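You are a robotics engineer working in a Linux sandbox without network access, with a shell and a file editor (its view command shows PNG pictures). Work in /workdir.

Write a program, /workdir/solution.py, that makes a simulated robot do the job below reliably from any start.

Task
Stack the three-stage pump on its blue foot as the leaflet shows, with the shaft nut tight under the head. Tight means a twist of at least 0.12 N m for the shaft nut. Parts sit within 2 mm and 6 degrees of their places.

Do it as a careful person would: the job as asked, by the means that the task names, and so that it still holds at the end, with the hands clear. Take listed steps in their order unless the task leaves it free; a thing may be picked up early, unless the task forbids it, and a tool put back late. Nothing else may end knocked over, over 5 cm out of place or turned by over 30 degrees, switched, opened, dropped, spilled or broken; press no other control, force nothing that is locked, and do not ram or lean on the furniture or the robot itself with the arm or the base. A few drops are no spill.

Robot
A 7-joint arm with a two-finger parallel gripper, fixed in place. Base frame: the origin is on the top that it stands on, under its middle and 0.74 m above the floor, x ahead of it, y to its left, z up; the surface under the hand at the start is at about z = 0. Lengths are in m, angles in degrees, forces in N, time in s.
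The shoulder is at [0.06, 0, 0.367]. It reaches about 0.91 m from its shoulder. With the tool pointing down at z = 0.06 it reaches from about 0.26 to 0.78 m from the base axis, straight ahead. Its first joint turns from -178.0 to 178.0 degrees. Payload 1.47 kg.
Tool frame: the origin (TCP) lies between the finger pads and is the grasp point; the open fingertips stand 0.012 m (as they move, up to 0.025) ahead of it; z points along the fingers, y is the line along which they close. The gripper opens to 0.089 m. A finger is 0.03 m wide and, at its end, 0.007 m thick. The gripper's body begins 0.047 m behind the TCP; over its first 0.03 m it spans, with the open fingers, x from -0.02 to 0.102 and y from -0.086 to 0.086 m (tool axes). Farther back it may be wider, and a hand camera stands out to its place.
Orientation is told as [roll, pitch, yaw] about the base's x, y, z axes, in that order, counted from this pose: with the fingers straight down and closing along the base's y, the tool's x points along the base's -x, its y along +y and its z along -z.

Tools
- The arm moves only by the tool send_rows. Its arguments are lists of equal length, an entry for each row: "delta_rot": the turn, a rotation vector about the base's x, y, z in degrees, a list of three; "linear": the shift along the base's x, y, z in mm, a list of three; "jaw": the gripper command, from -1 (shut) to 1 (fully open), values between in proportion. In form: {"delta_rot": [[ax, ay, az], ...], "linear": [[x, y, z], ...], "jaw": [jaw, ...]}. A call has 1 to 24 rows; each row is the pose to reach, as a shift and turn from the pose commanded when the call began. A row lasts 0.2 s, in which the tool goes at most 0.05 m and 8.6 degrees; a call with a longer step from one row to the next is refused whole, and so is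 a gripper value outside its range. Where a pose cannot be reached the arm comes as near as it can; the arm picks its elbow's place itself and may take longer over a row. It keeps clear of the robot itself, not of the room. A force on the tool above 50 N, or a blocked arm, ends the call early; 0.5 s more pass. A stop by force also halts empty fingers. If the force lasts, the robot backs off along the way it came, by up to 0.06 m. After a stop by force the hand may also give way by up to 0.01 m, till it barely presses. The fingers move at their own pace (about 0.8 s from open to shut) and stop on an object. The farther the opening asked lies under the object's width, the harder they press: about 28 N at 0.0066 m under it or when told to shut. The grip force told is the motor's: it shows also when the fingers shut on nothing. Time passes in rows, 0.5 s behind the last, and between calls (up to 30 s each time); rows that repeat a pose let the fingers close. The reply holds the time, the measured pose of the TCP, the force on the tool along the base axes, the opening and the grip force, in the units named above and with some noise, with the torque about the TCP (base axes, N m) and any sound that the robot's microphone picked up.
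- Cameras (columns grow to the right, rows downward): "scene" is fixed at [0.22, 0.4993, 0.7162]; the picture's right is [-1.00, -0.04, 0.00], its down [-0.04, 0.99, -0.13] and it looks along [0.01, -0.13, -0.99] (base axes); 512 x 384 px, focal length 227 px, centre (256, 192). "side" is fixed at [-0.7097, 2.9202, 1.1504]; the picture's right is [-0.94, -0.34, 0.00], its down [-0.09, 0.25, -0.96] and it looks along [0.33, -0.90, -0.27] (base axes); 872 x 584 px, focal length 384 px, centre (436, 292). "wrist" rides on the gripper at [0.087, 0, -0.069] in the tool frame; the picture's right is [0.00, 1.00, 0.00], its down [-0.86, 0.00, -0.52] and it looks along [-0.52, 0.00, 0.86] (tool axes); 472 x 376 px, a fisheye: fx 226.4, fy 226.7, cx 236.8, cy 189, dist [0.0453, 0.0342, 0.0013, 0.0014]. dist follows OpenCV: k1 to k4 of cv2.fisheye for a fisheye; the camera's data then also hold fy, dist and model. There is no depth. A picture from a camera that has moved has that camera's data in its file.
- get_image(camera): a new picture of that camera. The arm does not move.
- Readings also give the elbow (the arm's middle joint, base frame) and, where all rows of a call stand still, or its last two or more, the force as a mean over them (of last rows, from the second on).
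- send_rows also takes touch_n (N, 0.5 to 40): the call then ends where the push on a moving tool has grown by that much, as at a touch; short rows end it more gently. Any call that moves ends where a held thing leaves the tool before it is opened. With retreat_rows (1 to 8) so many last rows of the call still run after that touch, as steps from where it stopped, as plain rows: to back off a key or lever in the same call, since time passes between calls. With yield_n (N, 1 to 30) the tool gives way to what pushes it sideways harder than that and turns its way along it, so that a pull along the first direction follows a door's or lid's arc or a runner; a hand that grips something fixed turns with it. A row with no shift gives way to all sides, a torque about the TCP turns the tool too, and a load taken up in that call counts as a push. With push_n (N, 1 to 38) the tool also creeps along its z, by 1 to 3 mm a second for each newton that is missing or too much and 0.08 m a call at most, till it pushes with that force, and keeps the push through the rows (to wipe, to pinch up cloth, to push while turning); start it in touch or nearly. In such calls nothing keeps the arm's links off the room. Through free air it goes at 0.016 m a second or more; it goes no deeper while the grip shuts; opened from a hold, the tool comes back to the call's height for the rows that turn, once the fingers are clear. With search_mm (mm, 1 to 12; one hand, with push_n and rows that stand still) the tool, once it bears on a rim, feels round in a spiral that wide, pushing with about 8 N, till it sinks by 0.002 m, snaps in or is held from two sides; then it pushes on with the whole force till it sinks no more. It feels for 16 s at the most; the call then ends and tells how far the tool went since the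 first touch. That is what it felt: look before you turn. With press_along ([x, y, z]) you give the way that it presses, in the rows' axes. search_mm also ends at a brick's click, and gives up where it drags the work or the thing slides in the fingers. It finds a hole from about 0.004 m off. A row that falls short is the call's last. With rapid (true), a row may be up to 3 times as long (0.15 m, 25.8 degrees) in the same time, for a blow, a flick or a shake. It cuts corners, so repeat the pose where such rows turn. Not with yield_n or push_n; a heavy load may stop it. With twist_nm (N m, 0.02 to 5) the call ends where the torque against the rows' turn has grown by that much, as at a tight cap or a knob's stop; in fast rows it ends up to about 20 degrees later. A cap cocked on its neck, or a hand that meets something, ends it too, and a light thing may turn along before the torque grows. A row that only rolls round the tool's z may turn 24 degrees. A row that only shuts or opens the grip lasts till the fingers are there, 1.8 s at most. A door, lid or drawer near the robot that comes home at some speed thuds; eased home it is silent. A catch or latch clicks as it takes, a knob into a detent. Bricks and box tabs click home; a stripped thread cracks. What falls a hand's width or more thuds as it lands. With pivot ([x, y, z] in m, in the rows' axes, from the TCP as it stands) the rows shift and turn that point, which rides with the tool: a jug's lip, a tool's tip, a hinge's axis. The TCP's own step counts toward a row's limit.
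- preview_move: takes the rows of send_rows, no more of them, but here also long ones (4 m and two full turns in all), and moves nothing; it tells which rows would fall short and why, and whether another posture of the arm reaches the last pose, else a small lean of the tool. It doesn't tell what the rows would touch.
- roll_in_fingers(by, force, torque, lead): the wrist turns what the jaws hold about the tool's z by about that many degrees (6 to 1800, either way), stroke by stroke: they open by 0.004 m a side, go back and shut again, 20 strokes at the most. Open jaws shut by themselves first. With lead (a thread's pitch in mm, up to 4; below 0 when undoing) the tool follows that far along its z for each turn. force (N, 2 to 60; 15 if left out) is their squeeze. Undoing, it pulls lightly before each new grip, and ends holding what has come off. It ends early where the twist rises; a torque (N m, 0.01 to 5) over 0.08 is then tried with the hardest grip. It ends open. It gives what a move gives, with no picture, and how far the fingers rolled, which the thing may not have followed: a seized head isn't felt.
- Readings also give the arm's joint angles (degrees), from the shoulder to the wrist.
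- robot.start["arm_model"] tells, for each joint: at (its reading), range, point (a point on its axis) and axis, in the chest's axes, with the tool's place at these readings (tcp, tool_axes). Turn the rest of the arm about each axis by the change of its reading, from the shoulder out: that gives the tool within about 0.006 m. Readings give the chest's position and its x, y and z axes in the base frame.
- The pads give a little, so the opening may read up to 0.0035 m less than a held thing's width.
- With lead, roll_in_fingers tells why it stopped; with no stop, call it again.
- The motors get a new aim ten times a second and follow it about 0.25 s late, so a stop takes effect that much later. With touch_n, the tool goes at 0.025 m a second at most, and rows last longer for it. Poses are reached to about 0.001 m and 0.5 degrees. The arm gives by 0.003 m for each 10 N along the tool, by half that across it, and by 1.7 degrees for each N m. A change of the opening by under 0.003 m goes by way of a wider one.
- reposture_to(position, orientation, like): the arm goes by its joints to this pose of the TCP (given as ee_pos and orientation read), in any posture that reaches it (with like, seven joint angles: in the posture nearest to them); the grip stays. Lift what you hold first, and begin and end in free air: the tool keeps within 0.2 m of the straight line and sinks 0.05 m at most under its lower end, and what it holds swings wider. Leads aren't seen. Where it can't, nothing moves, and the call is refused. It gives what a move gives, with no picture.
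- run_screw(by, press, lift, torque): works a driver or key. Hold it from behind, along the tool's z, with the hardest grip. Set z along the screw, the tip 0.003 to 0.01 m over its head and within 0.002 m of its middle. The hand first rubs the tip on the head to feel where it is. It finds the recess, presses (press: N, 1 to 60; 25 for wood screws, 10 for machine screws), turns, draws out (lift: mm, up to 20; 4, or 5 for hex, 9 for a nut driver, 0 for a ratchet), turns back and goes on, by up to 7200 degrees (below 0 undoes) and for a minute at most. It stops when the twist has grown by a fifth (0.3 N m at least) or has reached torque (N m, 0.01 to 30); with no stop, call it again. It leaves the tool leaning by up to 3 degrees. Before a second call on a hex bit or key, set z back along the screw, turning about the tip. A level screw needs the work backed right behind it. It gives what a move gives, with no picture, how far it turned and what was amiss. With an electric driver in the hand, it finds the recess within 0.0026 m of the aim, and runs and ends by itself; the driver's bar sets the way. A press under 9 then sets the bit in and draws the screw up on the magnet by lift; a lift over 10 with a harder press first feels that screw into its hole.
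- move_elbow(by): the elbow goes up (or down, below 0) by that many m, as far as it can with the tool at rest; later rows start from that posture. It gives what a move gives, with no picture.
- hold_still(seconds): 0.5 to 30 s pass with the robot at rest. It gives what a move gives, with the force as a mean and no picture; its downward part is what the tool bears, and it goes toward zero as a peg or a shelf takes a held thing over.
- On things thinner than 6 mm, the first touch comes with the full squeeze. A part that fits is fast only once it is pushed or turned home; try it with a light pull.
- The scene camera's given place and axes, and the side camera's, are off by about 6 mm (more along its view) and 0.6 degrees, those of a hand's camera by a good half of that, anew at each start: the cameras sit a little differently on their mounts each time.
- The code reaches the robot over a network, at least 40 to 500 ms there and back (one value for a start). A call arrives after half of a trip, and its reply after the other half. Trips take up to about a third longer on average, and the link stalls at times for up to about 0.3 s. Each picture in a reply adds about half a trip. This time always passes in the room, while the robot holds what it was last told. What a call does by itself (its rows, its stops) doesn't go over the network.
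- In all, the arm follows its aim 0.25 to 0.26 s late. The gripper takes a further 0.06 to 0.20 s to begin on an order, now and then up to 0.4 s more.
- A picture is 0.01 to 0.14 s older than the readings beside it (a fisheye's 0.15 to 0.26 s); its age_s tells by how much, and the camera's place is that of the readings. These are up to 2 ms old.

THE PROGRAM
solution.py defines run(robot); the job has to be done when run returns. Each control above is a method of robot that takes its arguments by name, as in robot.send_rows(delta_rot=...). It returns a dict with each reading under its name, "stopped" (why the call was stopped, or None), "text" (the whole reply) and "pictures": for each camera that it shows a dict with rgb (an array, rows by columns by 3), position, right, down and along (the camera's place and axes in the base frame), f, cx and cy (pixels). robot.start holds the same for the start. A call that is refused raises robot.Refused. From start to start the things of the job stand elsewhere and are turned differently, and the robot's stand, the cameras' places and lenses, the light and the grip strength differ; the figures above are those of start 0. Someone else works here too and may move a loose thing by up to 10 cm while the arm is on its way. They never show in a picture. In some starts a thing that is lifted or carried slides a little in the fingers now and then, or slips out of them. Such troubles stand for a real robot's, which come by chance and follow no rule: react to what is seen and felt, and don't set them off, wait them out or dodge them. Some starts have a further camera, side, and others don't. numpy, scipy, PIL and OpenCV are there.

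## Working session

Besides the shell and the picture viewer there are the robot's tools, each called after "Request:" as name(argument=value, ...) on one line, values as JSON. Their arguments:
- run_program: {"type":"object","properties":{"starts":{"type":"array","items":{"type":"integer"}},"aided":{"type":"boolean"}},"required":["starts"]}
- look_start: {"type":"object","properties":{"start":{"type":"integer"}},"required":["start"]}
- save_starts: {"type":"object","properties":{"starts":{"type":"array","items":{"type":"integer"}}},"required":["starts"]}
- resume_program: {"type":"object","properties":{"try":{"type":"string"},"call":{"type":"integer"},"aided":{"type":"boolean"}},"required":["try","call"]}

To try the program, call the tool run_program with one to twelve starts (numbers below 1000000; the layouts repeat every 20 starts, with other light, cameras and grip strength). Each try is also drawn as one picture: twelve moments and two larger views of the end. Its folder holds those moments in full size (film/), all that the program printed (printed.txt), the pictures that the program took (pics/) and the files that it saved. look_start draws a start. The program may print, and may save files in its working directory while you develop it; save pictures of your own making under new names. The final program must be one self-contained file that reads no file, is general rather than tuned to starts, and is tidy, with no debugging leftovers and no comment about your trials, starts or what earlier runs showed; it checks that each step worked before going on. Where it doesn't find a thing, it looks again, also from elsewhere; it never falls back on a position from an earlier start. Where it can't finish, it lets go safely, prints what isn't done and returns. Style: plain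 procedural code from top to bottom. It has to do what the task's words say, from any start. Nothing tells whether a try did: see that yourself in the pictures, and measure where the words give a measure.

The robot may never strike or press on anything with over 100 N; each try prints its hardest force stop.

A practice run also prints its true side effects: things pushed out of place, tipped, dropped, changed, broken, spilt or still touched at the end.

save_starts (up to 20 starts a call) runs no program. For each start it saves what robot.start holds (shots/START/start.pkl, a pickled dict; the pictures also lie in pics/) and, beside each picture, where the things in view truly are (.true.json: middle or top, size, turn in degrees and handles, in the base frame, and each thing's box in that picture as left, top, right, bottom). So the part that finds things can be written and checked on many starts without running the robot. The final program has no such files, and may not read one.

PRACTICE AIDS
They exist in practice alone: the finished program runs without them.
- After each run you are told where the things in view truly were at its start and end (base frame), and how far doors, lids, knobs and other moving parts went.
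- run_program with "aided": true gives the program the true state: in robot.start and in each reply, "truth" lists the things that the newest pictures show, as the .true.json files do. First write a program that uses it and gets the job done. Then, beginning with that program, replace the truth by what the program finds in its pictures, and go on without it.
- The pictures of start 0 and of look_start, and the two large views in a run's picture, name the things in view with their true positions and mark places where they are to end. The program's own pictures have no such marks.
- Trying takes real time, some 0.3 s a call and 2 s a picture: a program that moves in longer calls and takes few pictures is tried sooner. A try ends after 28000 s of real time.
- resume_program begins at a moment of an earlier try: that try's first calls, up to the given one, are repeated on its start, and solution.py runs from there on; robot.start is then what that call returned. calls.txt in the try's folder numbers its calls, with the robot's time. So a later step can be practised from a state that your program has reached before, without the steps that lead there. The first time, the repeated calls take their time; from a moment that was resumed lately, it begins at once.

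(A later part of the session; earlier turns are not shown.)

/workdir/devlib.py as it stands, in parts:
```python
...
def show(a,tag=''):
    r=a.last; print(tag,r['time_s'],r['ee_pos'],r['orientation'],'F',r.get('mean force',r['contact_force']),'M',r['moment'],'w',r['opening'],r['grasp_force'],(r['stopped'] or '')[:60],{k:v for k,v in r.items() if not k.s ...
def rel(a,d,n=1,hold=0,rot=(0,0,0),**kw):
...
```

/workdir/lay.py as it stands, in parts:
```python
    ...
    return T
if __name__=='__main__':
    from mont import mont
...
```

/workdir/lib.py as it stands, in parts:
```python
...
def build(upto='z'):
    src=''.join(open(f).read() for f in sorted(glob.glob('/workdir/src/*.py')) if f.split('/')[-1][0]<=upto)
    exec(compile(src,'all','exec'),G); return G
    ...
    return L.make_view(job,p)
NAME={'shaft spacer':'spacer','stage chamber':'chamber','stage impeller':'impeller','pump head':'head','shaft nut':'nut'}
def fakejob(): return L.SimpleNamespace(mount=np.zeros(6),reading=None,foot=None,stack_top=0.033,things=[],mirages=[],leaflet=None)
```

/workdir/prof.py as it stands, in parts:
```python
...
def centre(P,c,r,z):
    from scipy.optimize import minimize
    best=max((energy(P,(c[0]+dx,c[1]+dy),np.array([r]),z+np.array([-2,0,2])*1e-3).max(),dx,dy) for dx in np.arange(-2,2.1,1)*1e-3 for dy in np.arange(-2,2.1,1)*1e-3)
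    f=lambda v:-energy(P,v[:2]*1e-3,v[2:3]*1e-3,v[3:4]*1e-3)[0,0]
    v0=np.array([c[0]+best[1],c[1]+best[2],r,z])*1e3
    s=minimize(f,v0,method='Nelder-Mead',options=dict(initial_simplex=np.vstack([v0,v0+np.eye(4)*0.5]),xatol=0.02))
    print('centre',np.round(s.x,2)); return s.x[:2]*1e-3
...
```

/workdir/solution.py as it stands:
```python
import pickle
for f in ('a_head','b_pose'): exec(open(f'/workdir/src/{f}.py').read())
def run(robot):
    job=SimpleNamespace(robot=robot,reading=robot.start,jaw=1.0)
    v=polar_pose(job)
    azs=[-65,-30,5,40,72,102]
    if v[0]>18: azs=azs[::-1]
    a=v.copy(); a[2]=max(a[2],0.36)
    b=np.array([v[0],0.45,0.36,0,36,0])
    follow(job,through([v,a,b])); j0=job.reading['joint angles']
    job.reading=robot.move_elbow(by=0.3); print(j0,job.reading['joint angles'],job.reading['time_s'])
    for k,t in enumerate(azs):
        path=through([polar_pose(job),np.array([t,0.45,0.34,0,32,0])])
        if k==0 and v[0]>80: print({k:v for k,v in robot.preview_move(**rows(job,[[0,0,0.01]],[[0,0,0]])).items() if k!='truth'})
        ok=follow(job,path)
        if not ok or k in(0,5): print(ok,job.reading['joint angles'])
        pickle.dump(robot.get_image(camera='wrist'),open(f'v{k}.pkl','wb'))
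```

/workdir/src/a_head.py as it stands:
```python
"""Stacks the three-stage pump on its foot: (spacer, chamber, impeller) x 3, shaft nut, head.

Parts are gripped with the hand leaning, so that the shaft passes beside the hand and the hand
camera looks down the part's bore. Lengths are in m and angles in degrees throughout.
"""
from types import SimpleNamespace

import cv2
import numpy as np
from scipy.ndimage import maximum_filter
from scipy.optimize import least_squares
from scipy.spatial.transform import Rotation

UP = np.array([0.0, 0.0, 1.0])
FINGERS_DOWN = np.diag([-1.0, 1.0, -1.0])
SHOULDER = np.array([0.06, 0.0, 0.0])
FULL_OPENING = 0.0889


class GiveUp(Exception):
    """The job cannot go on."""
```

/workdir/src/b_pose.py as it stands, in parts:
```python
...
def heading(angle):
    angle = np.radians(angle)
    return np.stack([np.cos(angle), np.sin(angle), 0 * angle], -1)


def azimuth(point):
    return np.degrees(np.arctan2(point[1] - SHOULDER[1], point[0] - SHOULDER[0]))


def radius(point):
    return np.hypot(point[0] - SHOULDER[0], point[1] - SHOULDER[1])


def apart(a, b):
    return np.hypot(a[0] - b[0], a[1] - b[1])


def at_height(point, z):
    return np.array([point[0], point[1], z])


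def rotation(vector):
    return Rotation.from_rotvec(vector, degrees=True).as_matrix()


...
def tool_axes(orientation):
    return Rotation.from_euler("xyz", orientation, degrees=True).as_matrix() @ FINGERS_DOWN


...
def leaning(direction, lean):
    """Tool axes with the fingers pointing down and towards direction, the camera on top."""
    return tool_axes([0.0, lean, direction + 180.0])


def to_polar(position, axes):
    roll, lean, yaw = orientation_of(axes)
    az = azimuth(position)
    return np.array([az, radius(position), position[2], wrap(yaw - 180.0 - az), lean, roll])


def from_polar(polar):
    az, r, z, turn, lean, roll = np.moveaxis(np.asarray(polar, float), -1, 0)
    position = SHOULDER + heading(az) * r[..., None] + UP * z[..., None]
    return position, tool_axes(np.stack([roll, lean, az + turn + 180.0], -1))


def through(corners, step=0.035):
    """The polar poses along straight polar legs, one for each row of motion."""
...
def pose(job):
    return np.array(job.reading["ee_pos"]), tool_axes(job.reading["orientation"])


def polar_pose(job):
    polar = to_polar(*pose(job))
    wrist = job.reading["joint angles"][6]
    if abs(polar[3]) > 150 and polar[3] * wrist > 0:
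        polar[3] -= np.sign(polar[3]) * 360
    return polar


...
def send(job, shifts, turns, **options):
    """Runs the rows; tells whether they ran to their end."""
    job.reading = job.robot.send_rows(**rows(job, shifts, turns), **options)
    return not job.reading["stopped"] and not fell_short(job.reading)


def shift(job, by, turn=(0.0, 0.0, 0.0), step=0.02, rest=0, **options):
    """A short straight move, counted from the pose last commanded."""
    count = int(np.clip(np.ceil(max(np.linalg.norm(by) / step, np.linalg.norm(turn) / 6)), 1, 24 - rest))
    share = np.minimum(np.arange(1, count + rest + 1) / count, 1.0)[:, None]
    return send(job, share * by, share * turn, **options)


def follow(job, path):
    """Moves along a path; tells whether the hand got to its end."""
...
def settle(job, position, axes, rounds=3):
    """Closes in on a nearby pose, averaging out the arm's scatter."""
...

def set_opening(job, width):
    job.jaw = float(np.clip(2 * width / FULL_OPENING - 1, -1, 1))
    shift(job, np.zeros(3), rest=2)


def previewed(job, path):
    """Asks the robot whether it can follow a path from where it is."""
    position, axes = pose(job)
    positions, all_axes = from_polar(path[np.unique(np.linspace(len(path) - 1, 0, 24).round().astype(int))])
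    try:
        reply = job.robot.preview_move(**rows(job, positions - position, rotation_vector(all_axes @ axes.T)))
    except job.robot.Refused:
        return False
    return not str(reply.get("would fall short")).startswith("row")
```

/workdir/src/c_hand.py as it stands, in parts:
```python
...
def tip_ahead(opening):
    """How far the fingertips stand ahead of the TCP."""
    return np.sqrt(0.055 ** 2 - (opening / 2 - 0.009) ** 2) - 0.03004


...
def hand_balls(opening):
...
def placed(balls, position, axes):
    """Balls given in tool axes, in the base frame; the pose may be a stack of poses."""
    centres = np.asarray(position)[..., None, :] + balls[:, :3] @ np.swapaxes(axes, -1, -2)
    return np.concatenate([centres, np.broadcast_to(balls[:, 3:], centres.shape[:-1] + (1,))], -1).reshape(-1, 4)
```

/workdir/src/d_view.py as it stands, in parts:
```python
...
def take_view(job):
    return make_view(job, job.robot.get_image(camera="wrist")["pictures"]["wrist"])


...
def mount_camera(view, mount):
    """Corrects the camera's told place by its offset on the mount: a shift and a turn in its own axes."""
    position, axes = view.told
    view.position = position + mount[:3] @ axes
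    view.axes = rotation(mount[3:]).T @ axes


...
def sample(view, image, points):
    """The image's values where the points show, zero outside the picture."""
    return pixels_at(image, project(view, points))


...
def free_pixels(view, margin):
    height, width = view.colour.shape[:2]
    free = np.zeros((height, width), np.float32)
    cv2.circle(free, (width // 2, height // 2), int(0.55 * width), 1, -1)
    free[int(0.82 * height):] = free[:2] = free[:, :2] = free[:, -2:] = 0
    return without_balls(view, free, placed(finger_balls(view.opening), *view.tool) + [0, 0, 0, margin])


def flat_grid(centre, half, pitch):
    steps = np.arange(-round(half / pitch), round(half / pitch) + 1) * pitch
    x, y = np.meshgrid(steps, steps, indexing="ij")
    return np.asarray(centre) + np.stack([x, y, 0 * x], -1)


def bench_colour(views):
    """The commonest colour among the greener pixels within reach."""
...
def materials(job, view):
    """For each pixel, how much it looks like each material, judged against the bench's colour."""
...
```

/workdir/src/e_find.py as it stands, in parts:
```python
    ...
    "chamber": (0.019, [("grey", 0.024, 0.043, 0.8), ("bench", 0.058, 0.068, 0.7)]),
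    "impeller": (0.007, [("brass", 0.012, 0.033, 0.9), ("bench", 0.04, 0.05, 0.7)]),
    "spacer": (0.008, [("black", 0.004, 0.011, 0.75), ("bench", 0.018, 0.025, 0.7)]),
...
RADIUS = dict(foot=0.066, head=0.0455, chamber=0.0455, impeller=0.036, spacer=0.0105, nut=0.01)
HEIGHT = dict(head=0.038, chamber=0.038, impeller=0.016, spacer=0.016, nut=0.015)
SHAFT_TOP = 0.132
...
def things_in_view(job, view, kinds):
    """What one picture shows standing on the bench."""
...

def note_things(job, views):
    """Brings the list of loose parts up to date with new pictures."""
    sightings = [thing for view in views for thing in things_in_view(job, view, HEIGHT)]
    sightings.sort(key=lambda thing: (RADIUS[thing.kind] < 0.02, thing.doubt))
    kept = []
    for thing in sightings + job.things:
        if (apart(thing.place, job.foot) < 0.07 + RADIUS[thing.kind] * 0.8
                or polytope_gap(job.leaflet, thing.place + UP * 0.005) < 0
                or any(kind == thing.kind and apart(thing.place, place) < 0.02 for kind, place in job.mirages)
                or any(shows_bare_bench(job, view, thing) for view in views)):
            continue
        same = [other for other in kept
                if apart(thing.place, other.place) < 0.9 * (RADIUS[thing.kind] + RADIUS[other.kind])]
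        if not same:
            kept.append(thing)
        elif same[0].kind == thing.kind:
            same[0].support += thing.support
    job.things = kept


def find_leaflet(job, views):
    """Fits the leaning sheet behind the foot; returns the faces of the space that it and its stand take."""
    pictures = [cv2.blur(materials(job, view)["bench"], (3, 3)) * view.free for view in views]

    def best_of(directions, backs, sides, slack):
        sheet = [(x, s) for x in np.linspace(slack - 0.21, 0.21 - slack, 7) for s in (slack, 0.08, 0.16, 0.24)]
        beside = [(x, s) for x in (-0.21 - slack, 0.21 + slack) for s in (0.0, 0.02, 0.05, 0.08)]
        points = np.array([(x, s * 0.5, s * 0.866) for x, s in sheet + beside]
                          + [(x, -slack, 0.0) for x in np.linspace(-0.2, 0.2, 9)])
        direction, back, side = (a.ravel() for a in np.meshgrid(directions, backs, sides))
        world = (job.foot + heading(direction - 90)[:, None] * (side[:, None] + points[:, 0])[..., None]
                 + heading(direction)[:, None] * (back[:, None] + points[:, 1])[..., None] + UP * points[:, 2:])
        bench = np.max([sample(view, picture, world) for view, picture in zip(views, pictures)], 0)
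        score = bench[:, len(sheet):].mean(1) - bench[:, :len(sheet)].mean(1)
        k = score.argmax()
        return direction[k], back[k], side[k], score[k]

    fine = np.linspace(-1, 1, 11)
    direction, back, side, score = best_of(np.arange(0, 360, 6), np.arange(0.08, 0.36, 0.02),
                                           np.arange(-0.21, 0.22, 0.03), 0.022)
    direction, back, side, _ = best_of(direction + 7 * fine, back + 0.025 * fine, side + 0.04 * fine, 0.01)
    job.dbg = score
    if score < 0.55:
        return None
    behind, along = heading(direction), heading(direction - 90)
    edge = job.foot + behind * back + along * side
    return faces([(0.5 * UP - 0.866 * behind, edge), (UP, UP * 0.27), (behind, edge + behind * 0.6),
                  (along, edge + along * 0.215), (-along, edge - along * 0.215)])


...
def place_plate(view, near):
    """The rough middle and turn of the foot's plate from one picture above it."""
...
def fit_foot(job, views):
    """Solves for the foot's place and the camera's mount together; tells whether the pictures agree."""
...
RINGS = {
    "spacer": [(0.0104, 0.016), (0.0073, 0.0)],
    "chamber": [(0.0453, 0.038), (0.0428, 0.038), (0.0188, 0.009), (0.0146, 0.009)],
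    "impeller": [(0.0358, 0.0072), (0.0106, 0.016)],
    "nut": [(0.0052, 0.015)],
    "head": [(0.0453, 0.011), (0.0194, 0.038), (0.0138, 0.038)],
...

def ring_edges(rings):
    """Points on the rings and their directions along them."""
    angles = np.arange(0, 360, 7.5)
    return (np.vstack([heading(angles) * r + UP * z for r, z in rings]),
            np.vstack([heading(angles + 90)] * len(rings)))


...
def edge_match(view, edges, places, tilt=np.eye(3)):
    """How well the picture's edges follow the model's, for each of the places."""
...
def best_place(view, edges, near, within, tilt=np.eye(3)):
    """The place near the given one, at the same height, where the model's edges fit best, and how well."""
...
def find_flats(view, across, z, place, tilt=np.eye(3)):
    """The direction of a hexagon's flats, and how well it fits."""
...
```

```bash
cd /workdir; sed -i '/job.dbg = score/d; s/    if score < 0.55:/    if score < 0.9:/' src/e_find.py
cat > src/f_room.py <<'E'
# ---------------------------------------------------------------- keeping clear of things

def faces(planes):
    """A convex space from (outward normal, point) pairs."""
    return np.array([[*normal, -np.dot(normal, point)] for normal, point in planes])


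def box(centre, turn, half_length, half_width, bottom, top):
    sides = [(heading(turn + 90 * k), half) for k, half in enumerate([half_length, half_width] * 2)]
    return faces([(normal, at_height(centre, 0.0) + normal * half) for normal, half in sides]
                 + [(UP, UP * top), (-UP, UP * bottom)])


def polytope_gap(space, points):
    return (points @ space[:, :3].T + space[:, 3]).max(-1)


def cylinder_gap(balls, centre, size, top):
    out, over = np.hypot(balls[:, 0] - centre[0], balls[:, 1] - centre[1]) - size, balls[:, 2] - top
    return (np.hypot(out.clip(0), over.clip(0)) + np.minimum(np.maximum(out, over), 0) - balls[:, 3]).min()


def shaft_gap(job, balls):
    return cylinder_gap(balls, job.foot, 0.007, SHAFT_TOP)


def pump_gap(job, balls):
    plate = polytope_gap(box(job.foot, job.foot_turn, 0.066, 0.066, -1.0, 0.012), balls[:, :3]) - balls[:, 3]
    return min(shaft_gap(job, balls), plate.min(), cylinder_gap(balls, job.foot, 0.066, 0.031),
               cylinder_gap(balls, job.foot, 0.048, job.stack_top))


def room_gap(job, balls, but=None):
    """The least gap between the balls and the leaflet, the robot's stand and the loose parts."""
    stand = box([0.001, 0.041], 0.0, 0.137, 0.172, 0.067, 0.101)
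    gaps = [(polytope_gap(job.leaflet, balls[:, :3]) - balls[:, 3]).min() - 0.008,
            (polytope_gap(stand, balls[:, :3]) - balls[:, 3]).min(), cylinder_gap(balls, SHOULDER, 0.064, 0.3)]
    low = balls[balls[:, 2] - balls[:, 3] < 0.07]
    if len(low):
        gaps += [cylinder_gap(low, thing.place, RADIUS[thing.kind] + thing.doubt, HEIGHT[thing.kind])
                 for thing in job.things if thing is not but]
    return min(gaps)


def held_balls(held):
    """The part in the hand, as balls in tool axes."""
    size, top = RADIUS[held.kind] - 0.003, HEIGHT[held.kind] - 0.003
    points = np.vstack([heading(np.arange(0, 360, 20)) * r + UP * z
                        for r, z in ((size, 0.003), (size, top), (0.6 * size, 0.003), (0.25 * size, 0.003))])
    return np.c_[held.offset + points @ held.axes.T, np.full(len(points), 0.004)]


def path_gap(job, path, opening, held=None, but=None):
    """The least gap that the hand and what it holds keep along a path."""
    fine = np.vstack([path] + [path[:-1] + np.diff(path, axis=0) * share for share in (1 / 3, 2 / 3)])
    poses = from_polar(fine)
    hand = placed(hand_balls(opening), *poses)
    balls = hand if held is None else np.vstack([hand, placed(held_balls(held), *poses)])
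    behind_fingers = hand[hand[:, 3] > 0.01]
    return min(room_gap(job, balls, but), pump_gap(job, balls), (behind_fingers[:, 2] - behind_fingers[:, 3]).min())


def joint_frames(arm, angles):
    """Points on the joints' axes, those axes, and the tool's pose for joint angles in radians."""
    turned, moved, points, axes = np.eye(3), np.zeros(3), [], []
    for point, axis, angle in zip(arm.points, arm.axes, angles - arm.angles):
        points.append(turned @ point + moved)
        axes.append(turned @ axis)
        step = cv2.Rodrigues(axes[-1] * angle)[0]
        turned, moved = step @ turned, step @ (moved - points[-1]) + points[-1]
    return np.array(points), np.array(axes), turned @ arm.tool[0] + moved, turned @ arm.tool[1]


def arm_passes(job, path):
    """Follows the path with a model of the arm: it has to reach, and its wrist and forearm have to keep clear."""
    arm, angles, balls = job.arm, np.radians(job.reading["joint angles"]), []
    for position, tool in zip(*from_polar(path)):
        for _ in range(8):
            points, axes, tcp, now = joint_frames(arm, angles)
            error = np.r_[position - tcp, 0.3 * cv2.Rodrigues(tool @ now.T)[0].ravel()]
            if np.linalg.norm(error) < 0.002:
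                break
            room = np.minimum(angles - arm.limits[0], arm.limits[1] - angles)
            jacobian = np.vstack([np.cross(axes, tcp - points).T, 0.3 * axes.T])
            eased = jacobian * np.clip(room / 0.3, 0.15, 1.0)
            inverse = eased.T @ np.linalg.inv(jacobian @ eased.T + 2e-4 * np.eye(6))
            drift = -0.02 * angles * [0, 0, 1, 0, 0.3, 0, 0.3]
            angles = np.clip(angles + inverse @ (error - jacobian @ drift) + drift, *arm.limits)
        if np.linalg.norm(error) > 0.008:
            return False
        balls += [[*(points[5] + axes[5] * side), 0.052] for side in (-0.04, 0.0, 0.04)]
        balls += [[*(points[5] - axes[4] * back + axes[5] * side), 0.052]
                  for back in (0.06, 0.12, 0.2) for side in (-0.03, 0.03)]
    balls = np.array(balls)
    low_wrist = placed(np.array([[-0.076, 0.0, -0.247, 0.055]]), *from_polar(path))
    return (shaft_gap(job, np.vstack([balls, low_wrist])) > 0.005
            and (polytope_gap(job.leaflet, balls[:, :3]) - balls[:, 3]).min() > 0.015)


def routes(start, goal, heights):
    """Lists of corners from start to goal: at each travel height, direct or by way of the easy middle reach."""
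    for height in heights:
        for near, far in ((0.0, 1.0), (0.3, 0.68), (0.48, 0.58)):
            a, b = start.copy(), goal.copy()
            for corner in (a, b):
                corner[1:3] = np.clip(corner[1], near, far), max(corner[2], height)
            if near == 0.0 or a[1] != start[1] or b[1] != goal[1]:
                yield [start, a, b, goal]


def find_route(job, goal, opening, held=None, then=(), heights=(0.12, 0.2, 0.27, 0.34)):
    """A clear path to the polar pose goal, from which the arm also reaches the poses in then; or None."""
    start = polar_pose(job)
    ends = min(path_gap(job, end[None], opening, held) for end in (start, goal))
    tried = 0
    if abs(goal[3] - start[3]) < 40 and np.linalg.norm(from_polar(goal)[0] - from_polar(start)[0]) < 0.06:
        heights = (0.0, *heights)
    for corners in routes(start, goal, heights):
        path = through(corners)
        if path_gap(job, np.vstack([start, path]), opening, held) < min(0.012, ends - 0.002):
            continue
        whole = through([*corners, *then])
        if arm_passes(job, whole) and previewed(job, whole):
            return path
        tried += 1
        if tried == 5:
            break
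    return None


E
cat > src/g_look.py <<'E'
# ---------------------------------------------------------------- looking around

def camera_over(job, place, height, turn, lean):
    """The polar pose that puts the camera over a place."""
    axes = leaning(azimuth(place) + turn, lean)
    return to_polar(at_height(place, height) - axes @ job.camera_offset, axes)


def view_from(job, goal):
    """Goes to a polar pose and takes a picture; None where there is no way."""
    if path_gap(job, goal[None], job.reading["opening"]) < 0.012:
        return None
    path = find_route(job, goal, job.reading["opening"])
    if path is None or not follow(job, path):
        return None
    return take_view(job)


def sweep(job, reach, lean, azimuths):
    """Pictures from an arc high over the bench, beginning at its nearer end."""
    views = []
    for az in sorted(azimuths, reverse=bool(polar_pose(job)[0] > np.mean(azimuths))):
        start, goal = polar_pose(job), np.array([az, reach, 0.345, 0.0, lean, 0.0])
        if start[2] < 0.32:
            path = find_route(job, goal, job.reading["opening"])
        else:
            path = through([start, np.r_[start[:2], max(start[2], 0.345), start[3:]], np.r_[start[0], goal[1:]], goal])
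        if path is not None and follow(job, path):
            views.append(take_view(job))
    return views


def survey(job):
    """Finds the foot, the leaflet and the parts from above everything on the bench."""
    views, feet = [], []
    for reach, lean, azimuths in SWEEPS:
        views += sweep(job, reach, lean, azimuths)
        job.bench = bench_colour(views)
        feet = [foot for view in views for foot in things_in_view(job, view, ["foot"]) if radius(foot.place) < 0.72]
        if feet:
            break
    if not feet:
        raise GiveUp("the blue foot was not found")
    job.foot = min(feet, key=lambda foot: foot.doubt).place
    leaflet = None
    for turns, lean in (((-75, 75, 0), 25), ((-130, -40, 40, 130), 10)):
        for turn in turns:
            goal = camera_over(job, job.foot, 0.43, turn, lean)
            path = through([polar_pose(job), goal])
            if previewed(job, path) and follow(job, path):
                views.append(take_view(job))
        leaflet = find_leaflet(job, views)
        if leaflet is not None:
            break
    if leaflet is None:
        raise GiveUp("the leaflet's stand was not found, so there is no safe way down to the bench")
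    job.leaflet, job.overview = leaflet, views
    note_things(job, views)


def measure_foot(job):
    """Measures the foot, and with it the camera's mount, on the plate's screws from several sides."""
    views = []
    for turn, lean, height in ((0, 36, 0.29), (70, 30, 0.28), (35, 5, 0.27), (-35, 5, 0.27), (-70, 30, 0.28),
                               (-110, 15, 0.29), (110, 15, 0.29), (0, 15, 0.31), (45, 30, 0.32), (-45, 30, 0.32)):
        view = view_from(job, camera_over(job, job.foot, height, turn, lean))
        if view is None:
            continue
        views.append(view)
        if len(views) >= 4:
            job.foot, job.foot_turn = place_plate(views[0], job.foot)
            if fit_foot(job, views):
                for view in views + job.overview:
                    mount_camera(view, job.mount)
                    view.free = free_pixels(view, 0.001)
                job.things, job.overview = [], job.overview + views
                note_things(job, job.overview)
                return
            views.append(views.pop(0))
    raise GiveUp("the foot could not be measured")


def look_again(job, kind):
    """Searches the bench anew, from other places each time, until a part of this kind shows."""
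    job.mirages = []
    for _ in SWEEPS:
        job.searches += 1
        note_things(job, sweep(job, *SWEEPS[job.searches % len(SWEEPS)]))
        if any(thing.kind == kind for thing in job.things):
            return


E
sed -i 's/^FULL_OPENING = 0.0889/FULL_OPENING = 0.0889\n# Arcs to look from: (radius, lean, azimuths).\nSWEEPS = [(0.45, 22, np.arange(-68, 105, 28)), (0.58, 36, np.arange(-75, 110, 20)), (0.38, 4, np.arange(-80, 115, 24))]/' src/a_head.py
cat > src/h_pick.py <<'E'
# ---------------------------------------------------------------- picking a part up

# The fingers' lowest corner over the part's underside, their opening before the grip, and the width gripped.
GRIPS = {
    "spacer": SimpleNamespace(low=0.003, opening=0.036, width=0.0207),
    "chamber": SimpleNamespace(low=0.018, opening=0.024, width=0.0055),
    "impeller": SimpleNamespace(low=0.0085, opening=0.036, width=0.0215),
    "nut": SimpleNamespace(low=0.003, opening=0.034, width=0.017),
    "head": SimpleNamespace(low=0.015, opening=0.056, width=0.0388),
}
CHAMBER_WALL = 0.0428


def grip_pose(kind, place, direction, lean, side):
    """The tool's pose for gripping a part that stands at place; a chamber is taken by its wall on one side."""
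    grip, axes, tilt = GRIPS[kind], leaning(direction, lean), np.radians(lean)
    height = grip.low + tip_ahead(grip.width) * np.cos(tilt) + 0.015 * abs(np.sin(tilt))
    along = (grip.low + 0.02 - height) / np.cos(tilt)
    return place + UP * (grip.low + 0.02) + axes[:, 2] * along + axes[:, 1] * side * CHAMBER_WALL, axes


def as_held(thing, position, axes):
    """A standing part's place and axes in the tool frame; its x axis points at a flat of its hexagon."""
    return SimpleNamespace(kind=thing.kind, offset=axes.T @ (thing.place - position),
                           axes=axes.T @ rotation(UP * (thing.flats or 0.0)))


def grip_choices(job, kind):
    """All ways to take a part of this kind, as (thing, direction, lean, side), the handiest first."""
    things = sorted((thing for thing in job.things if thing.kind == kind), key=lambda thing: -thing.support)
    leans = {0: 0, 40: 130, 20: 150, -20: 170} if kind == "nut" else {40: 0, 48: 60, 20: 150, 0: 170, -20: 190}
    choices, now = [], polar_pose(job)
    for rank, thing in enumerate(things):
        az = azimuth(thing.place)
        turns = np.arange(-165, 166, 15.0)
        if kind == "nut" and thing.flats is not None:
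            turns = wrap(thing.flats + 90 + 60 * np.arange(6) - az)
        base = 250 * apart(thing.place, job.foot) + 1000 * (rank >= job.left[kind]) - 300 * (thing is job.target)
        for lean, penalty in leans.items():
            for turn in turns:
                for side in (-1, 1) if kind == "chamber" else (0,):
                    cost = base + penalty + 0.7 * abs(turn) + 0.2 * abs(turn - now[3]) + 40 * job.failures.count(
                        (kind, round(turn / 15), lean, side))
                    choices.append((cost, thing, az + turn, lean, side))
    return [choice[1:] for choice in sorted(choices, key=lambda choice: choice[0])]


def ways_out(grip):
    """Corners that take a gripped part off the bench: straight up, or first out from under the robot's stand."""
    up, lifted, out = np.eye(6)[2] * 0.05, np.eye(6)[2] * 0.01, np.eye(6)[1] * 0.05
    return [[grip + up], [grip + lifted, grip + lifted + out, grip + up + out],
            [grip + up * 0.4, grip + up - out], [grip + lifted, grip + lifted - out, grip + up - out]]


def grip_moves(job, thing, direction, lean, side):
    """The hover pose, the grip pose and the way out for one choice, if the hand has room for them."""
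    position, axes = grip_pose(thing.kind, thing.place, direction, lean, side)
    grip, shape = to_polar(position, axes), GRIPS[thing.kind]
    wrist = position - axes[:, 2] * 0.247 - SHOULDER - UP * 0.367
    if not 0.17 < np.linalg.norm(wrist) < 0.7:
        return
    rise = max(0.046, 0.013 + HEIGHT[thing.kind] + 0.02) - shape.low
    for back in (UP * rise, -axes[:, 2] * rise / -axes[2, 2]):
        hover = to_polar(position + back, axes)
        if path_gap(job, np.array([hover, grip]), shape.opening, but=thing) < 0.004:
            continue
        held = as_held(thing, position, axes)
        for way in ways_out(grip):
            if path_gap(job, np.array([grip, *way]), shape.width, held, but=thing) > 0.0:
                yield hover, grip, way
                break


def plan_grip(job, kind):
    for choice in grip_choices(job, kind):
        for hover, grip, way in grip_moves(job, *choice):
            spare = grip + np.eye(6)[1] * 0.004 * np.sign(grip[1] - 0.45)
            path = find_route(job, hover, GRIPS[kind].opening, then=[spare, grip, *way])
            if path is not None:
                return choice, path
    return None, None


def inspect(job, view, thing):
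    """Measures a part from close by; tells whether it stands where it was expected, the right way up."""
    edges = ring_edges(RINGS[thing.kind])
    place, match = best_place(view, edges, thing.place, 0.016)
    if match < 0.25:
        return False
    thing.place, thing.doubt = place, 0.001
    if thing.kind in HEXAGON:
        thing.flats, _ = find_flats(view, *HEXAGON[thing.kind], place)
    return True


def holds(job, kind):
    return abs(job.reading["opening"] - GRIPS[kind].width) < 0.003 and job.reading["grasp_force"] > 5


def pick(job, kind):
    """Takes a part of this kind off the bench; returns how it sits in the hand, or None."""
    choice, path = plan_grip(job, kind)
    if choice is None:
        look_again(job, kind)
        return None
    thing, direction, lean, side = choice
    job.target, job.jaw = thing, jaw_for(GRIPS[kind].opening)
    if not follow(job, path):
        back_off(job)
        return None
    shift(job, np.zeros(3), rest=1)
    view, expected = take_view(job), thing.place
    found = inspect(job, view, thing)
    note_things(job, [view], keep=thing if found else None)
    if not found:
        job.things = [other for other in job.things if other is not thing]
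        job.mirages.append((kind, expected))
        return None
    if kind == "nut":
        off = wrap(thing.flats + 90 - direction, 60)
        if abs(off) > 5:
            return None
        direction += off
    moves = next(grip_moves(job, thing, direction, lean, side), None)
    if moves is None or apart(thing.place, expected) > 0.012:
        return None
    hover, grip, way = moves
    settle(job, *from_polar(hover), rounds=2)
    position, axes = from_polar(grip)
    reached = shift(job, position + UP * 0.001 - pose(job)[0], step=0.005, touch_n=6)
    if reached:
        settle(job, position, axes, rounds=2)
    if abs(pose(job)[0][2] - position[2]) < 0.003:
        set_opening(job, 0.0)
        if holds(job, kind):
            held = as_held(thing, *pose(job))
            held.offset[1] = -side * CHAMBER_WALL
            job.things = [other for other in job.things if other is not thing]
            follow(job, through([polar_pose(job), *way], step=0.015))
            return held
        set_opening(job, GRIPS[kind].opening)
    job.failures.append((kind, round(wrap(direction - azimuth(thing.place)) / 15), lean, side))
    follow(job, through([polar_pose(job), hover]))
    return None


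def back_off(job):
    """Rises after a move that was stopped."""
    shift(job, UP * 0.04, step=0.005, touch_n=10)


E
cat > src/i_put.py <<'E'
# ---------------------------------------------------------------- putting a part on

def held_pose(job, held):
    """The middle of the held part's underside, and its axes, in the base frame."""
    position, axes = pose(job)
    return position + axes @ held.offset, axes @ held.axes


def carrying_pose(held, place, direction):
    """The tool's pose, fingers towards direction, that holds the part upright with its underside at place."""
    up = held.axes[:, 2]
    across = np.array([0.0, 1.0, 0.0]) - up * up[1]
    across /= np.linalg.norm(across)
    axes = np.array([heading(direction - 90), UP, np.cross(heading(direction - 90), UP)]).T @ np.array(
        [across, up, np.cross(across, up)])
    return place - axes @ held.offset, axes


def flats_off(job, held, direction):
    """How far the held part has to turn for its hexagon to match the shaft's."""
    flat = carrying_pose(held, np.zeros(3), direction)[1] @ held.axes[:, 0]
    return wrap(job.shaft_flats - np.degrees(np.arctan2(flat[1], flat[0])), 60)


def check_held(job, held):
    """Measures how the part sits in the fingers now; tells whether it was recognised there."""
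    view, edges = take_view(job), ring_edges(RINGS[held.kind])
    place, axes = held_pose(job, held)
    position, tool = pose(job)
    near, _ = best_place(view, edges, place, 0.005, axes)

    def moved(x):
        return near + x[:3] / 1000, rotation(tool[:, 1] * x[3] + np.cross(tool[:, 1], UP) * x[4]) @ axes

    def misfit(x):
        return -edge_match(view, edges, *moved(x))[0] + 0.004 * (x[2] ** 2 + x[3] ** 2 / 4 + x[4] ** 2)

    fit = minimize(misfit, np.zeros(5), method="Nelder-Mead",
                   options=dict(initial_simplex=np.vstack([np.zeros(5), np.diag([0.4, 0.4, 1, 2, 1])]), xatol=0.03))
    if -fit.fun < 0.25:
        return False
    place, axes = moved(fit.x)
    held.offset, held.axes = tool.T @ (place - position), tool.T @ axes
    return True


def plan_placing(job, held, seat):
    """A direction for the fingers in which the part goes down the shaft, and the path to above it."""
    az, now = azimuth(job.foot), polar_pose(job)[3]
    turns = np.arange(-120, 121, 15.0)
    if held.kind == "impeller":
        turns = wrap(flats_off(job, held, az) + 60 * np.arange(6))
    width = GRIPS[held.kind].width
    for turn in sorted(turns, key=lambda turn: abs(turn) + 0.3 * abs(turn - now)):
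        over, down = (to_polar(*carrying_pose(held, at_height(job.foot, z), az + turn))
                      for z in (SHAFT_TOP + 0.014, seat))
        hand = placed(hand_balls(width + 0.014), *from_polar(through([over, down], step=0.01)))
        behind_fingers = hand[hand[:, 3] > 0.01]
        if room_gap(job, hand) < 0.006 or (seat < 0.1 and shaft_gap(job, behind_fingers) < 0.003):
            continue
        spare = np.eye(6)[3] * (12 if held.kind == "impeller" else 4)
        path = find_route(job, over, width, held, then=[over + spare, over - spare, over, down, over],
                          heights=(over[2], over[2] + 0.05, 0.3, 0.38))
        if path is not None:
            return az + turn, path
    return None, None


def lower(job, held, height, force=10):
    """Lowers the held part until it bears or is a little under height; returns how high its underside is."""
    drop = held_pose(job, held)[0][2] - height + 0.004
    shift(job, -UP * drop, step=0.004, rest=2, touch_n=force)
    return held_pose(job, held)[0][2]


def let_go(job, held, clear_height):
    """Opens the fingers and rises until their tips are over clear_height."""
    set_opening(job, GRIPS[held.kind].opening - 0.002)
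    shift(job, UP * max(clear_height + 0.032 - pose(job)[0][2], 0.03), step=0.008, touch_n=12)


def set_down(job, held):
    """Stands the held part on a free, easily reached spot of the bench."""
    here, now = pose(job)[0], polar_pose(job)
    spots = [SHOULDER + heading(az) * r for az in np.arange(-80, 111, 6) for r in (0.46, 0.52, 0.58)]
    for spot in sorted(spots, key=lambda spot: apart(spot, here))[:60]:
        ball = np.array([[*spot[:2], 0.02, RADIUS[held.kind]]])
        disc = flat_grid(spot, 0.07, 0.02).reshape(-1, 3)
        bench = np.max([sample(view, materials(job, view)["bench"] * view.free, disc) for view in job.overview], 0)
        if min(room_gap(job, ball), pump_gap(job, ball)) < 0.04 or bench.mean() < 0.8:
            continue
        for turn in (np.clip(now[3], -45, 45), 0, 60, -60):
            over, down = (to_polar(*carrying_pose(held, at_height(spot, z), azimuth(spot) + turn)) for z in (0.05, 0.0))
            if path_gap(job, np.array([over, down]), GRIPS[held.kind].opening, held) < 0.008:
                continue
            path = find_route(job, over, GRIPS[held.kind].width, held, then=[down], heights=(over[2], 0.2, 0.3))
            if path is None:
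                continue
            if follow(job, path):
                lower(job, held, 0.0, force=5)
                let_go(job, held, 0.055)
                job.target = SimpleNamespace(kind=held.kind, place=spot, flats=None, support=9.0, doubt=0.004)
                job.things.append(job.target)
            return
    raise GiveUp(f"there is no free spot for the {held.kind}")


def slide_on(job, held, seat, direction):
    """Takes a spacer, chamber, impeller or the head down to its seat; tells whether it got there."""
    for attempt in range(3):
        if not check_held(job, held):
            return False
        if held.kind == "impeller":
            direction += flats_off(job, held, direction)
        settle(job, *carrying_pose(held, at_height(job.foot, SHAFT_TOP + 0.006), direction))
        height = lower(job, held, seat)
        if not holds(job, held.kind):
            return False
        if height < seat + 0.0025:
            let_go(job, held, SHAFT_TOP + 0.014)
            return True
        shift(job, UP * (SHAFT_TOP + 0.014 - height), step=0.006, touch_n=20)
    return False


def screw_on(job, held, seat, direction):
    """Sets the nut on the shaft's thread and runs it down until it is tight."""
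    settle(job, *carrying_pose(held, at_height(job.foot, SHAFT_TOP + 0.004), direction), rounds=4)
    lower(job, held, SHAFT_TOP - 0.003, force=4)
    for _ in range(5):
        job.reading = job.robot.roll_in_fingers(by=1800, lead=1.5, torque=0.2)
        print(job.reading["text"][:900])
        if job.reading["stopped"]:
            break
    let_go(job, held, SHAFT_TOP + 0.02)
    return True


def fit_part(job, kind, seat):
    for _ in range(14):
        held = pick(job, kind)
        if held is None:
            continue
        upright_hand = held.axes[2, 2] < -0.998
        direction, path = plan_placing(job, held, seat) if upright_hand or kind != "nut" else (None, None)
        if path is not None and follow(job, path):
            if (screw_on if kind == "nut" else slide_on)(job, held, seat, direction):
                return
        if holds(job, kind):
            set_down(job, held)
        else:
            look_again(job, kind)
    raise GiveUp(f"the {kind} could not be put on")


E
cat > src/z_run.py <<'E'
# ---------------------------------------------------------------- the job

# The leaflet's steps: each part with the height of its underside when seated.
STEPS = [(kind, seat + 0.032 * stage) for stage in range(3)
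         for kind, seat in (("spacer", 0.023), ("chamber", 0.028), ("impeller", 0.039))]
STEPS += [("nut", 0.119), ("head", 0.124)]


def new_job(robot):
    start, model = robot.start, robot.start["arm_model"]
    chest = np.array(start["chest position"])
    position, axes = np.array(start["ee_pos"]), tool_axes(start["orientation"])
    arm = SimpleNamespace(angles=np.radians(model["at"]), limits=np.radians(model["range"]).T,
                          points=np.array(model["point"]) + chest, axes=np.array(model["axis"]), tool=(position, axes))
    return SimpleNamespace(
        robot=robot, reading=start, jaw=1.0, arm=arm, mount=np.zeros(6), bench=None, overview=[], searches=0,
        camera_offset=axes.T @ (np.array(start["pictures"]["wrist"]["position"]) - position),
        foot=None, foot_turn=0.0, shaft_flats=0.0, stack_top=0.033, leaflet=faces([(UP, UP * 0.27)]),
        things=[], mirages=[], failures=[], target=None,
        left={kind: sum(step[0] == kind for step in STEPS) for kind in HEIGHT})


def run(robot):
    job, done = new_job(robot), 0
    try:
        survey(job)
        measure_foot(job)
        job.shaft_flats = job.foot_turn + 90
        for kind, seat in STEPS:
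            fit_part(job, kind, seat)
            job.left[kind] -= 1
            job.stack_top = max(job.stack_top, seat + HEIGHT[kind])
            done += 1
    except (GiveUp, robot.Refused) as trouble:
        print(f"Stopped: {trouble}. Not put on: {', '.join(kind for kind, _ in STEPS[done:])}.")
E
python3 - <<'E'
import re
s=open('/workdir/src/a_head.py').read().replace("import least_squares","import least_squares, minimize"); open('/workdir/src/a_head.py','w').write(s)
s=open('/workdir/src/b_pose.py').read().replace('''def set_opening(job, width):
    job.jaw = float(np.clip(2 * width / FULL_OPENING - 1, -1, 1))
''','''def jaw_for(width):
    return float(np.clip(2 * width / FULL_OPENING - 1, -1, 1))


def set_opening(job, width):
    job.jaw = jaw_for(width)
'''); open('/workdir/src/b_pose.py','w').write(s)
s=open('/workdir/src/e_find.py').read()
s=s.replace('''def note_things(job, views):
    """Brings the list of loose parts up to date with new pictures."""''','''def note_things(job, views, keep=None):
    """Brings the list of loose parts up to date with new pictures; keep is one that has just been measured."""''')
s=s.replace('''    kept = []
    for thing in sightings + job.things:
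        if (apart''','''    kept = [] if keep is None else [keep]
    for thing in sightings + job.things:
        if (thing is keep or apart''')
s=s.replace('''def ring_edges(rings):''','''# The hexagons, as (width across the flats, height).
HEXAGON = {"impeller": (0.0142, 0.016), "nut": (0.017, 0.0135)}


def ring_edges(rings):''').replace('''}


# The hexagons''','''}
# The hexagons''')
open('/workdir/src/e_find.py','w').write(s)
E
cat > dev.py <<'E'
# wraps the program's functions with logging; used only while developing
import glob,pickle,time,sys,numpy as np
src=''.join(open(f).read() for f in sorted(glob.glob('/workdir/src/*.py')))
open('all.py','w').write(src)
G={'__name__':'sol'}; exec(compile(src,'all.py','exec'),G)
LOG=open('log.txt','w')
def log(*a): print(*a,file=LOG,flush=True)
def mm(v): return np.round(np.asarray(v,float)*1000,1).tolist()
NAME={'shaft spacer':'spacer','stage chamber':'chamber','stage impeller':'impeller','pump head':'head','shaft nut':'nut'}
ST=dict(n=0,truth=[],prev=0,job=None,pic=0)
class Proxy:
    def __init__(s,r): s._r=r; s.start=r.start; s.Refused=r.Refused
    def __getattr__(s,k):
        f=getattr(s._r,k)
        def g(**kw):
            ST['n']+=1; r=f(**kw)
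            if k=='get_image': ST['truth']=r.get('truth',[]); ST['pic']=ST['n']
            elif k=='preview_move':
                ST['prev']+=1
                if str(r.get('would fall short')).startswith('row'): log('      pv',r['would fall short'][:130])
            elif k=='send_rows':
                o=[x for x in r if x.startswith('out of') or 'sound' in x or 'heard' in x]
                if r['stopped'] or o: log(f"    #{ST['n']} stop",(r['stopped'] or '')[:110],[(x[:12],str(r[x])[:100]) for x in o],mm(r['ee_pos']),r['contact_force'],r['opening'])
            else: log(f"    #{ST['n']}",k,kw,{x:v for x,v in r.items() if x not in('text','truth','pictures','chest position','chest axes','elbow','joint angles')})
            return r
        return g
def true_near(kind,p):
    c=[t for t in ST['truth'] if NAME.get(t['name'])==kind]
    if not c: return ''
    t=min(c,key=lambda t:np.linalg.norm(np.array(t['centre'])-p)); return f"TRUE {mm(t['centre'])} yaw {t['yaw']} tilt {t['tilt']}"
def wrap(name,fmt):
    if name not in G: return
    f=G[name]
    def g(*a,**k):
        t=time.process_time(); r=f(*a,**k)
        try: log(f"#{ST['n']} t{a[0].reading['time_s']:.0f} {name} [{time.process_time()-t:.1f}s]",fmt(r,*a,**k))
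        except Exception as e: log(name,'logerr',repr(e))
        return r
    G[name]=g
things=lambda j:[(t.kind[:3],*np.round(t.place[:2],3).tolist(),round(float(t.support),1)) for t in j.things]
def heldstr(j,h):
    p,A=G['held_pose'](j,h); c=p+A[:,2]*G['HEIGHT'][h.kind]/2
    return f"off {mm(h.offset)} centre {mm(c)} tiltvec {np.round(np.degrees(A[:2,2]),1).tolist()} flats {np.degrees(np.arctan2(A[1,0],A[0,0]))%60:.1f} w {j.reading['opening']}",c
wrap('survey',lambda r,j:(mm(j.foot),np.round(j.leaflet[0],3).tolist()))
wrap('measure_foot',lambda r,j:(mm(j.foot),round(j.foot_turn,2),np.round(j.mount*[1e3,1e3,1e3,1,1,1],2).tolist(),things(j)))
wrap('look_again',lambda r,j,k:things(j))
wrap('plan_grip',lambda r,j,k:r[0] and (k,mm(r[0][0].place[:2]),'r',round(G['radius'](r[0][0].place),2),'turn',round(G['wrap'](r[0][1]-G['azimuth'](r[0][0].place))),r[0][2:],len(r[1])))
wrap('inspect',lambda r,j,v,t:(r,mm(t.place[:2]),t.flats and round(t.flats%60,1),true_near(t.kind,t.place),j.reading['joint angles']))
wrap('pick',lambda r,j,k:r and heldstr(j,r)[0])
wrap('check_held',lambda r,j,h:(r,heldstr(j,h)[0],true_near(h.kind,heldstr(j,h)[1])))
wrap('plan_placing',lambda r,j,h,s:r[0] and (round(G['wrap'](r[0]-G['azimuth'](j.foot))),len(r[1])))
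wrap('lower',lambda r,j,h,z,**k:(mm(r),'for',mm(z),'xy',mm((G['held_pose'](j,h)[0]-j.foot)[:2]),j.reading['joint angles']))
for n in ('set_down','slide_on','screw_on','back_off','fit_part'): wrap(n,lambda r,*a,**k:(r,[x for x in a[1:] if isinstance(x,(str,float))]))
exec(open('/workdir/dev_extra.py').read())
def run(robot):
    G['run'](Proxy(robot)); print('calls',ST['n'],'previews',ST['prev'])
E
echo > dev_extra.py
echo "exec(open('/workdir/dev.py').read())" > solution.py; python3 -c "import lib"
```

```text
(no output)
```

Request:
run_program(starts=[109], aided=true)

```text
start 109: the program ran to its end; ended at 707 s after 558 calls; force stops 0; side effects: none; picture: runs/012_start109/film.png
truly, at the start (base frame, m): shaft spacer middle [0.549, 0.264, 0.008], turned -108.0 degrees; stage chamber middle [0.301, 0.407, 0.019], turned 6.0 degrees; stage impeller middle [0.446, 0.16, 0.008], turned -33.0 degrees; shaft spacer middle [0.556, 0.363, 0.008], turned 119.0 degrees; stage chamber middle [0.142, 0.381, 0.019], turned 97.0 degrees; stage impeller middle [0.648, 0.506, 0.008], turned -132.0 degrees; shaft spacer middle [0.325, 0.196, 0.008], turned -65.0 degrees; stage chamber middle [0.195, 0.26, 0.019], turned 0.0 degrees; stage impeller middle [0.754, 0.401, 0.008], turned 98.0 degrees; pump head middle [0.67, 0.269, 0.019], turned 52.0 degrees; shaft nut middle [0.379, 0.43, 0.008], turned -106.0 degrees; leaflet middle [0.341, 0.628, 0.133], turned 5.0 degrees
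truly, at the end (base frame, m): shaft spacer middle [0.435, 0.331, 0.031], turned -99.0 degrees; stage chamber middle [0.434, 0.332, 0.05], turned -16.0 degrees; stage impeller middle [0.339, 0.084, 0.008], turned -5.0 degrees; shaft spacer middle [0.556, 0.363, 0.008], turned 119.0 degrees; stage chamber middle [0.142, 0.381, 0.019], turned 97.0 degrees; stage impeller middle [0.488, 0.178, 0.008], turned -171.0 degrees; stage chamber middle [0.195, 0.26, 0.019], turned 0.0 degrees; stage impeller middle [0.754, 0.401, 0.008], turned 98.0 degrees; pump head middle [0.67, 0.269, 0.019], turned 52.0 degrees; shaft nut middle [0.379, 0.43, 0.008], turned -106.0 degrees
Stopped: the impeller could not be put on. Not put on: impeller, spacer, chamber, impeller, spacer, chamber, impeller, nut, head.
calls 558 previews 55
```

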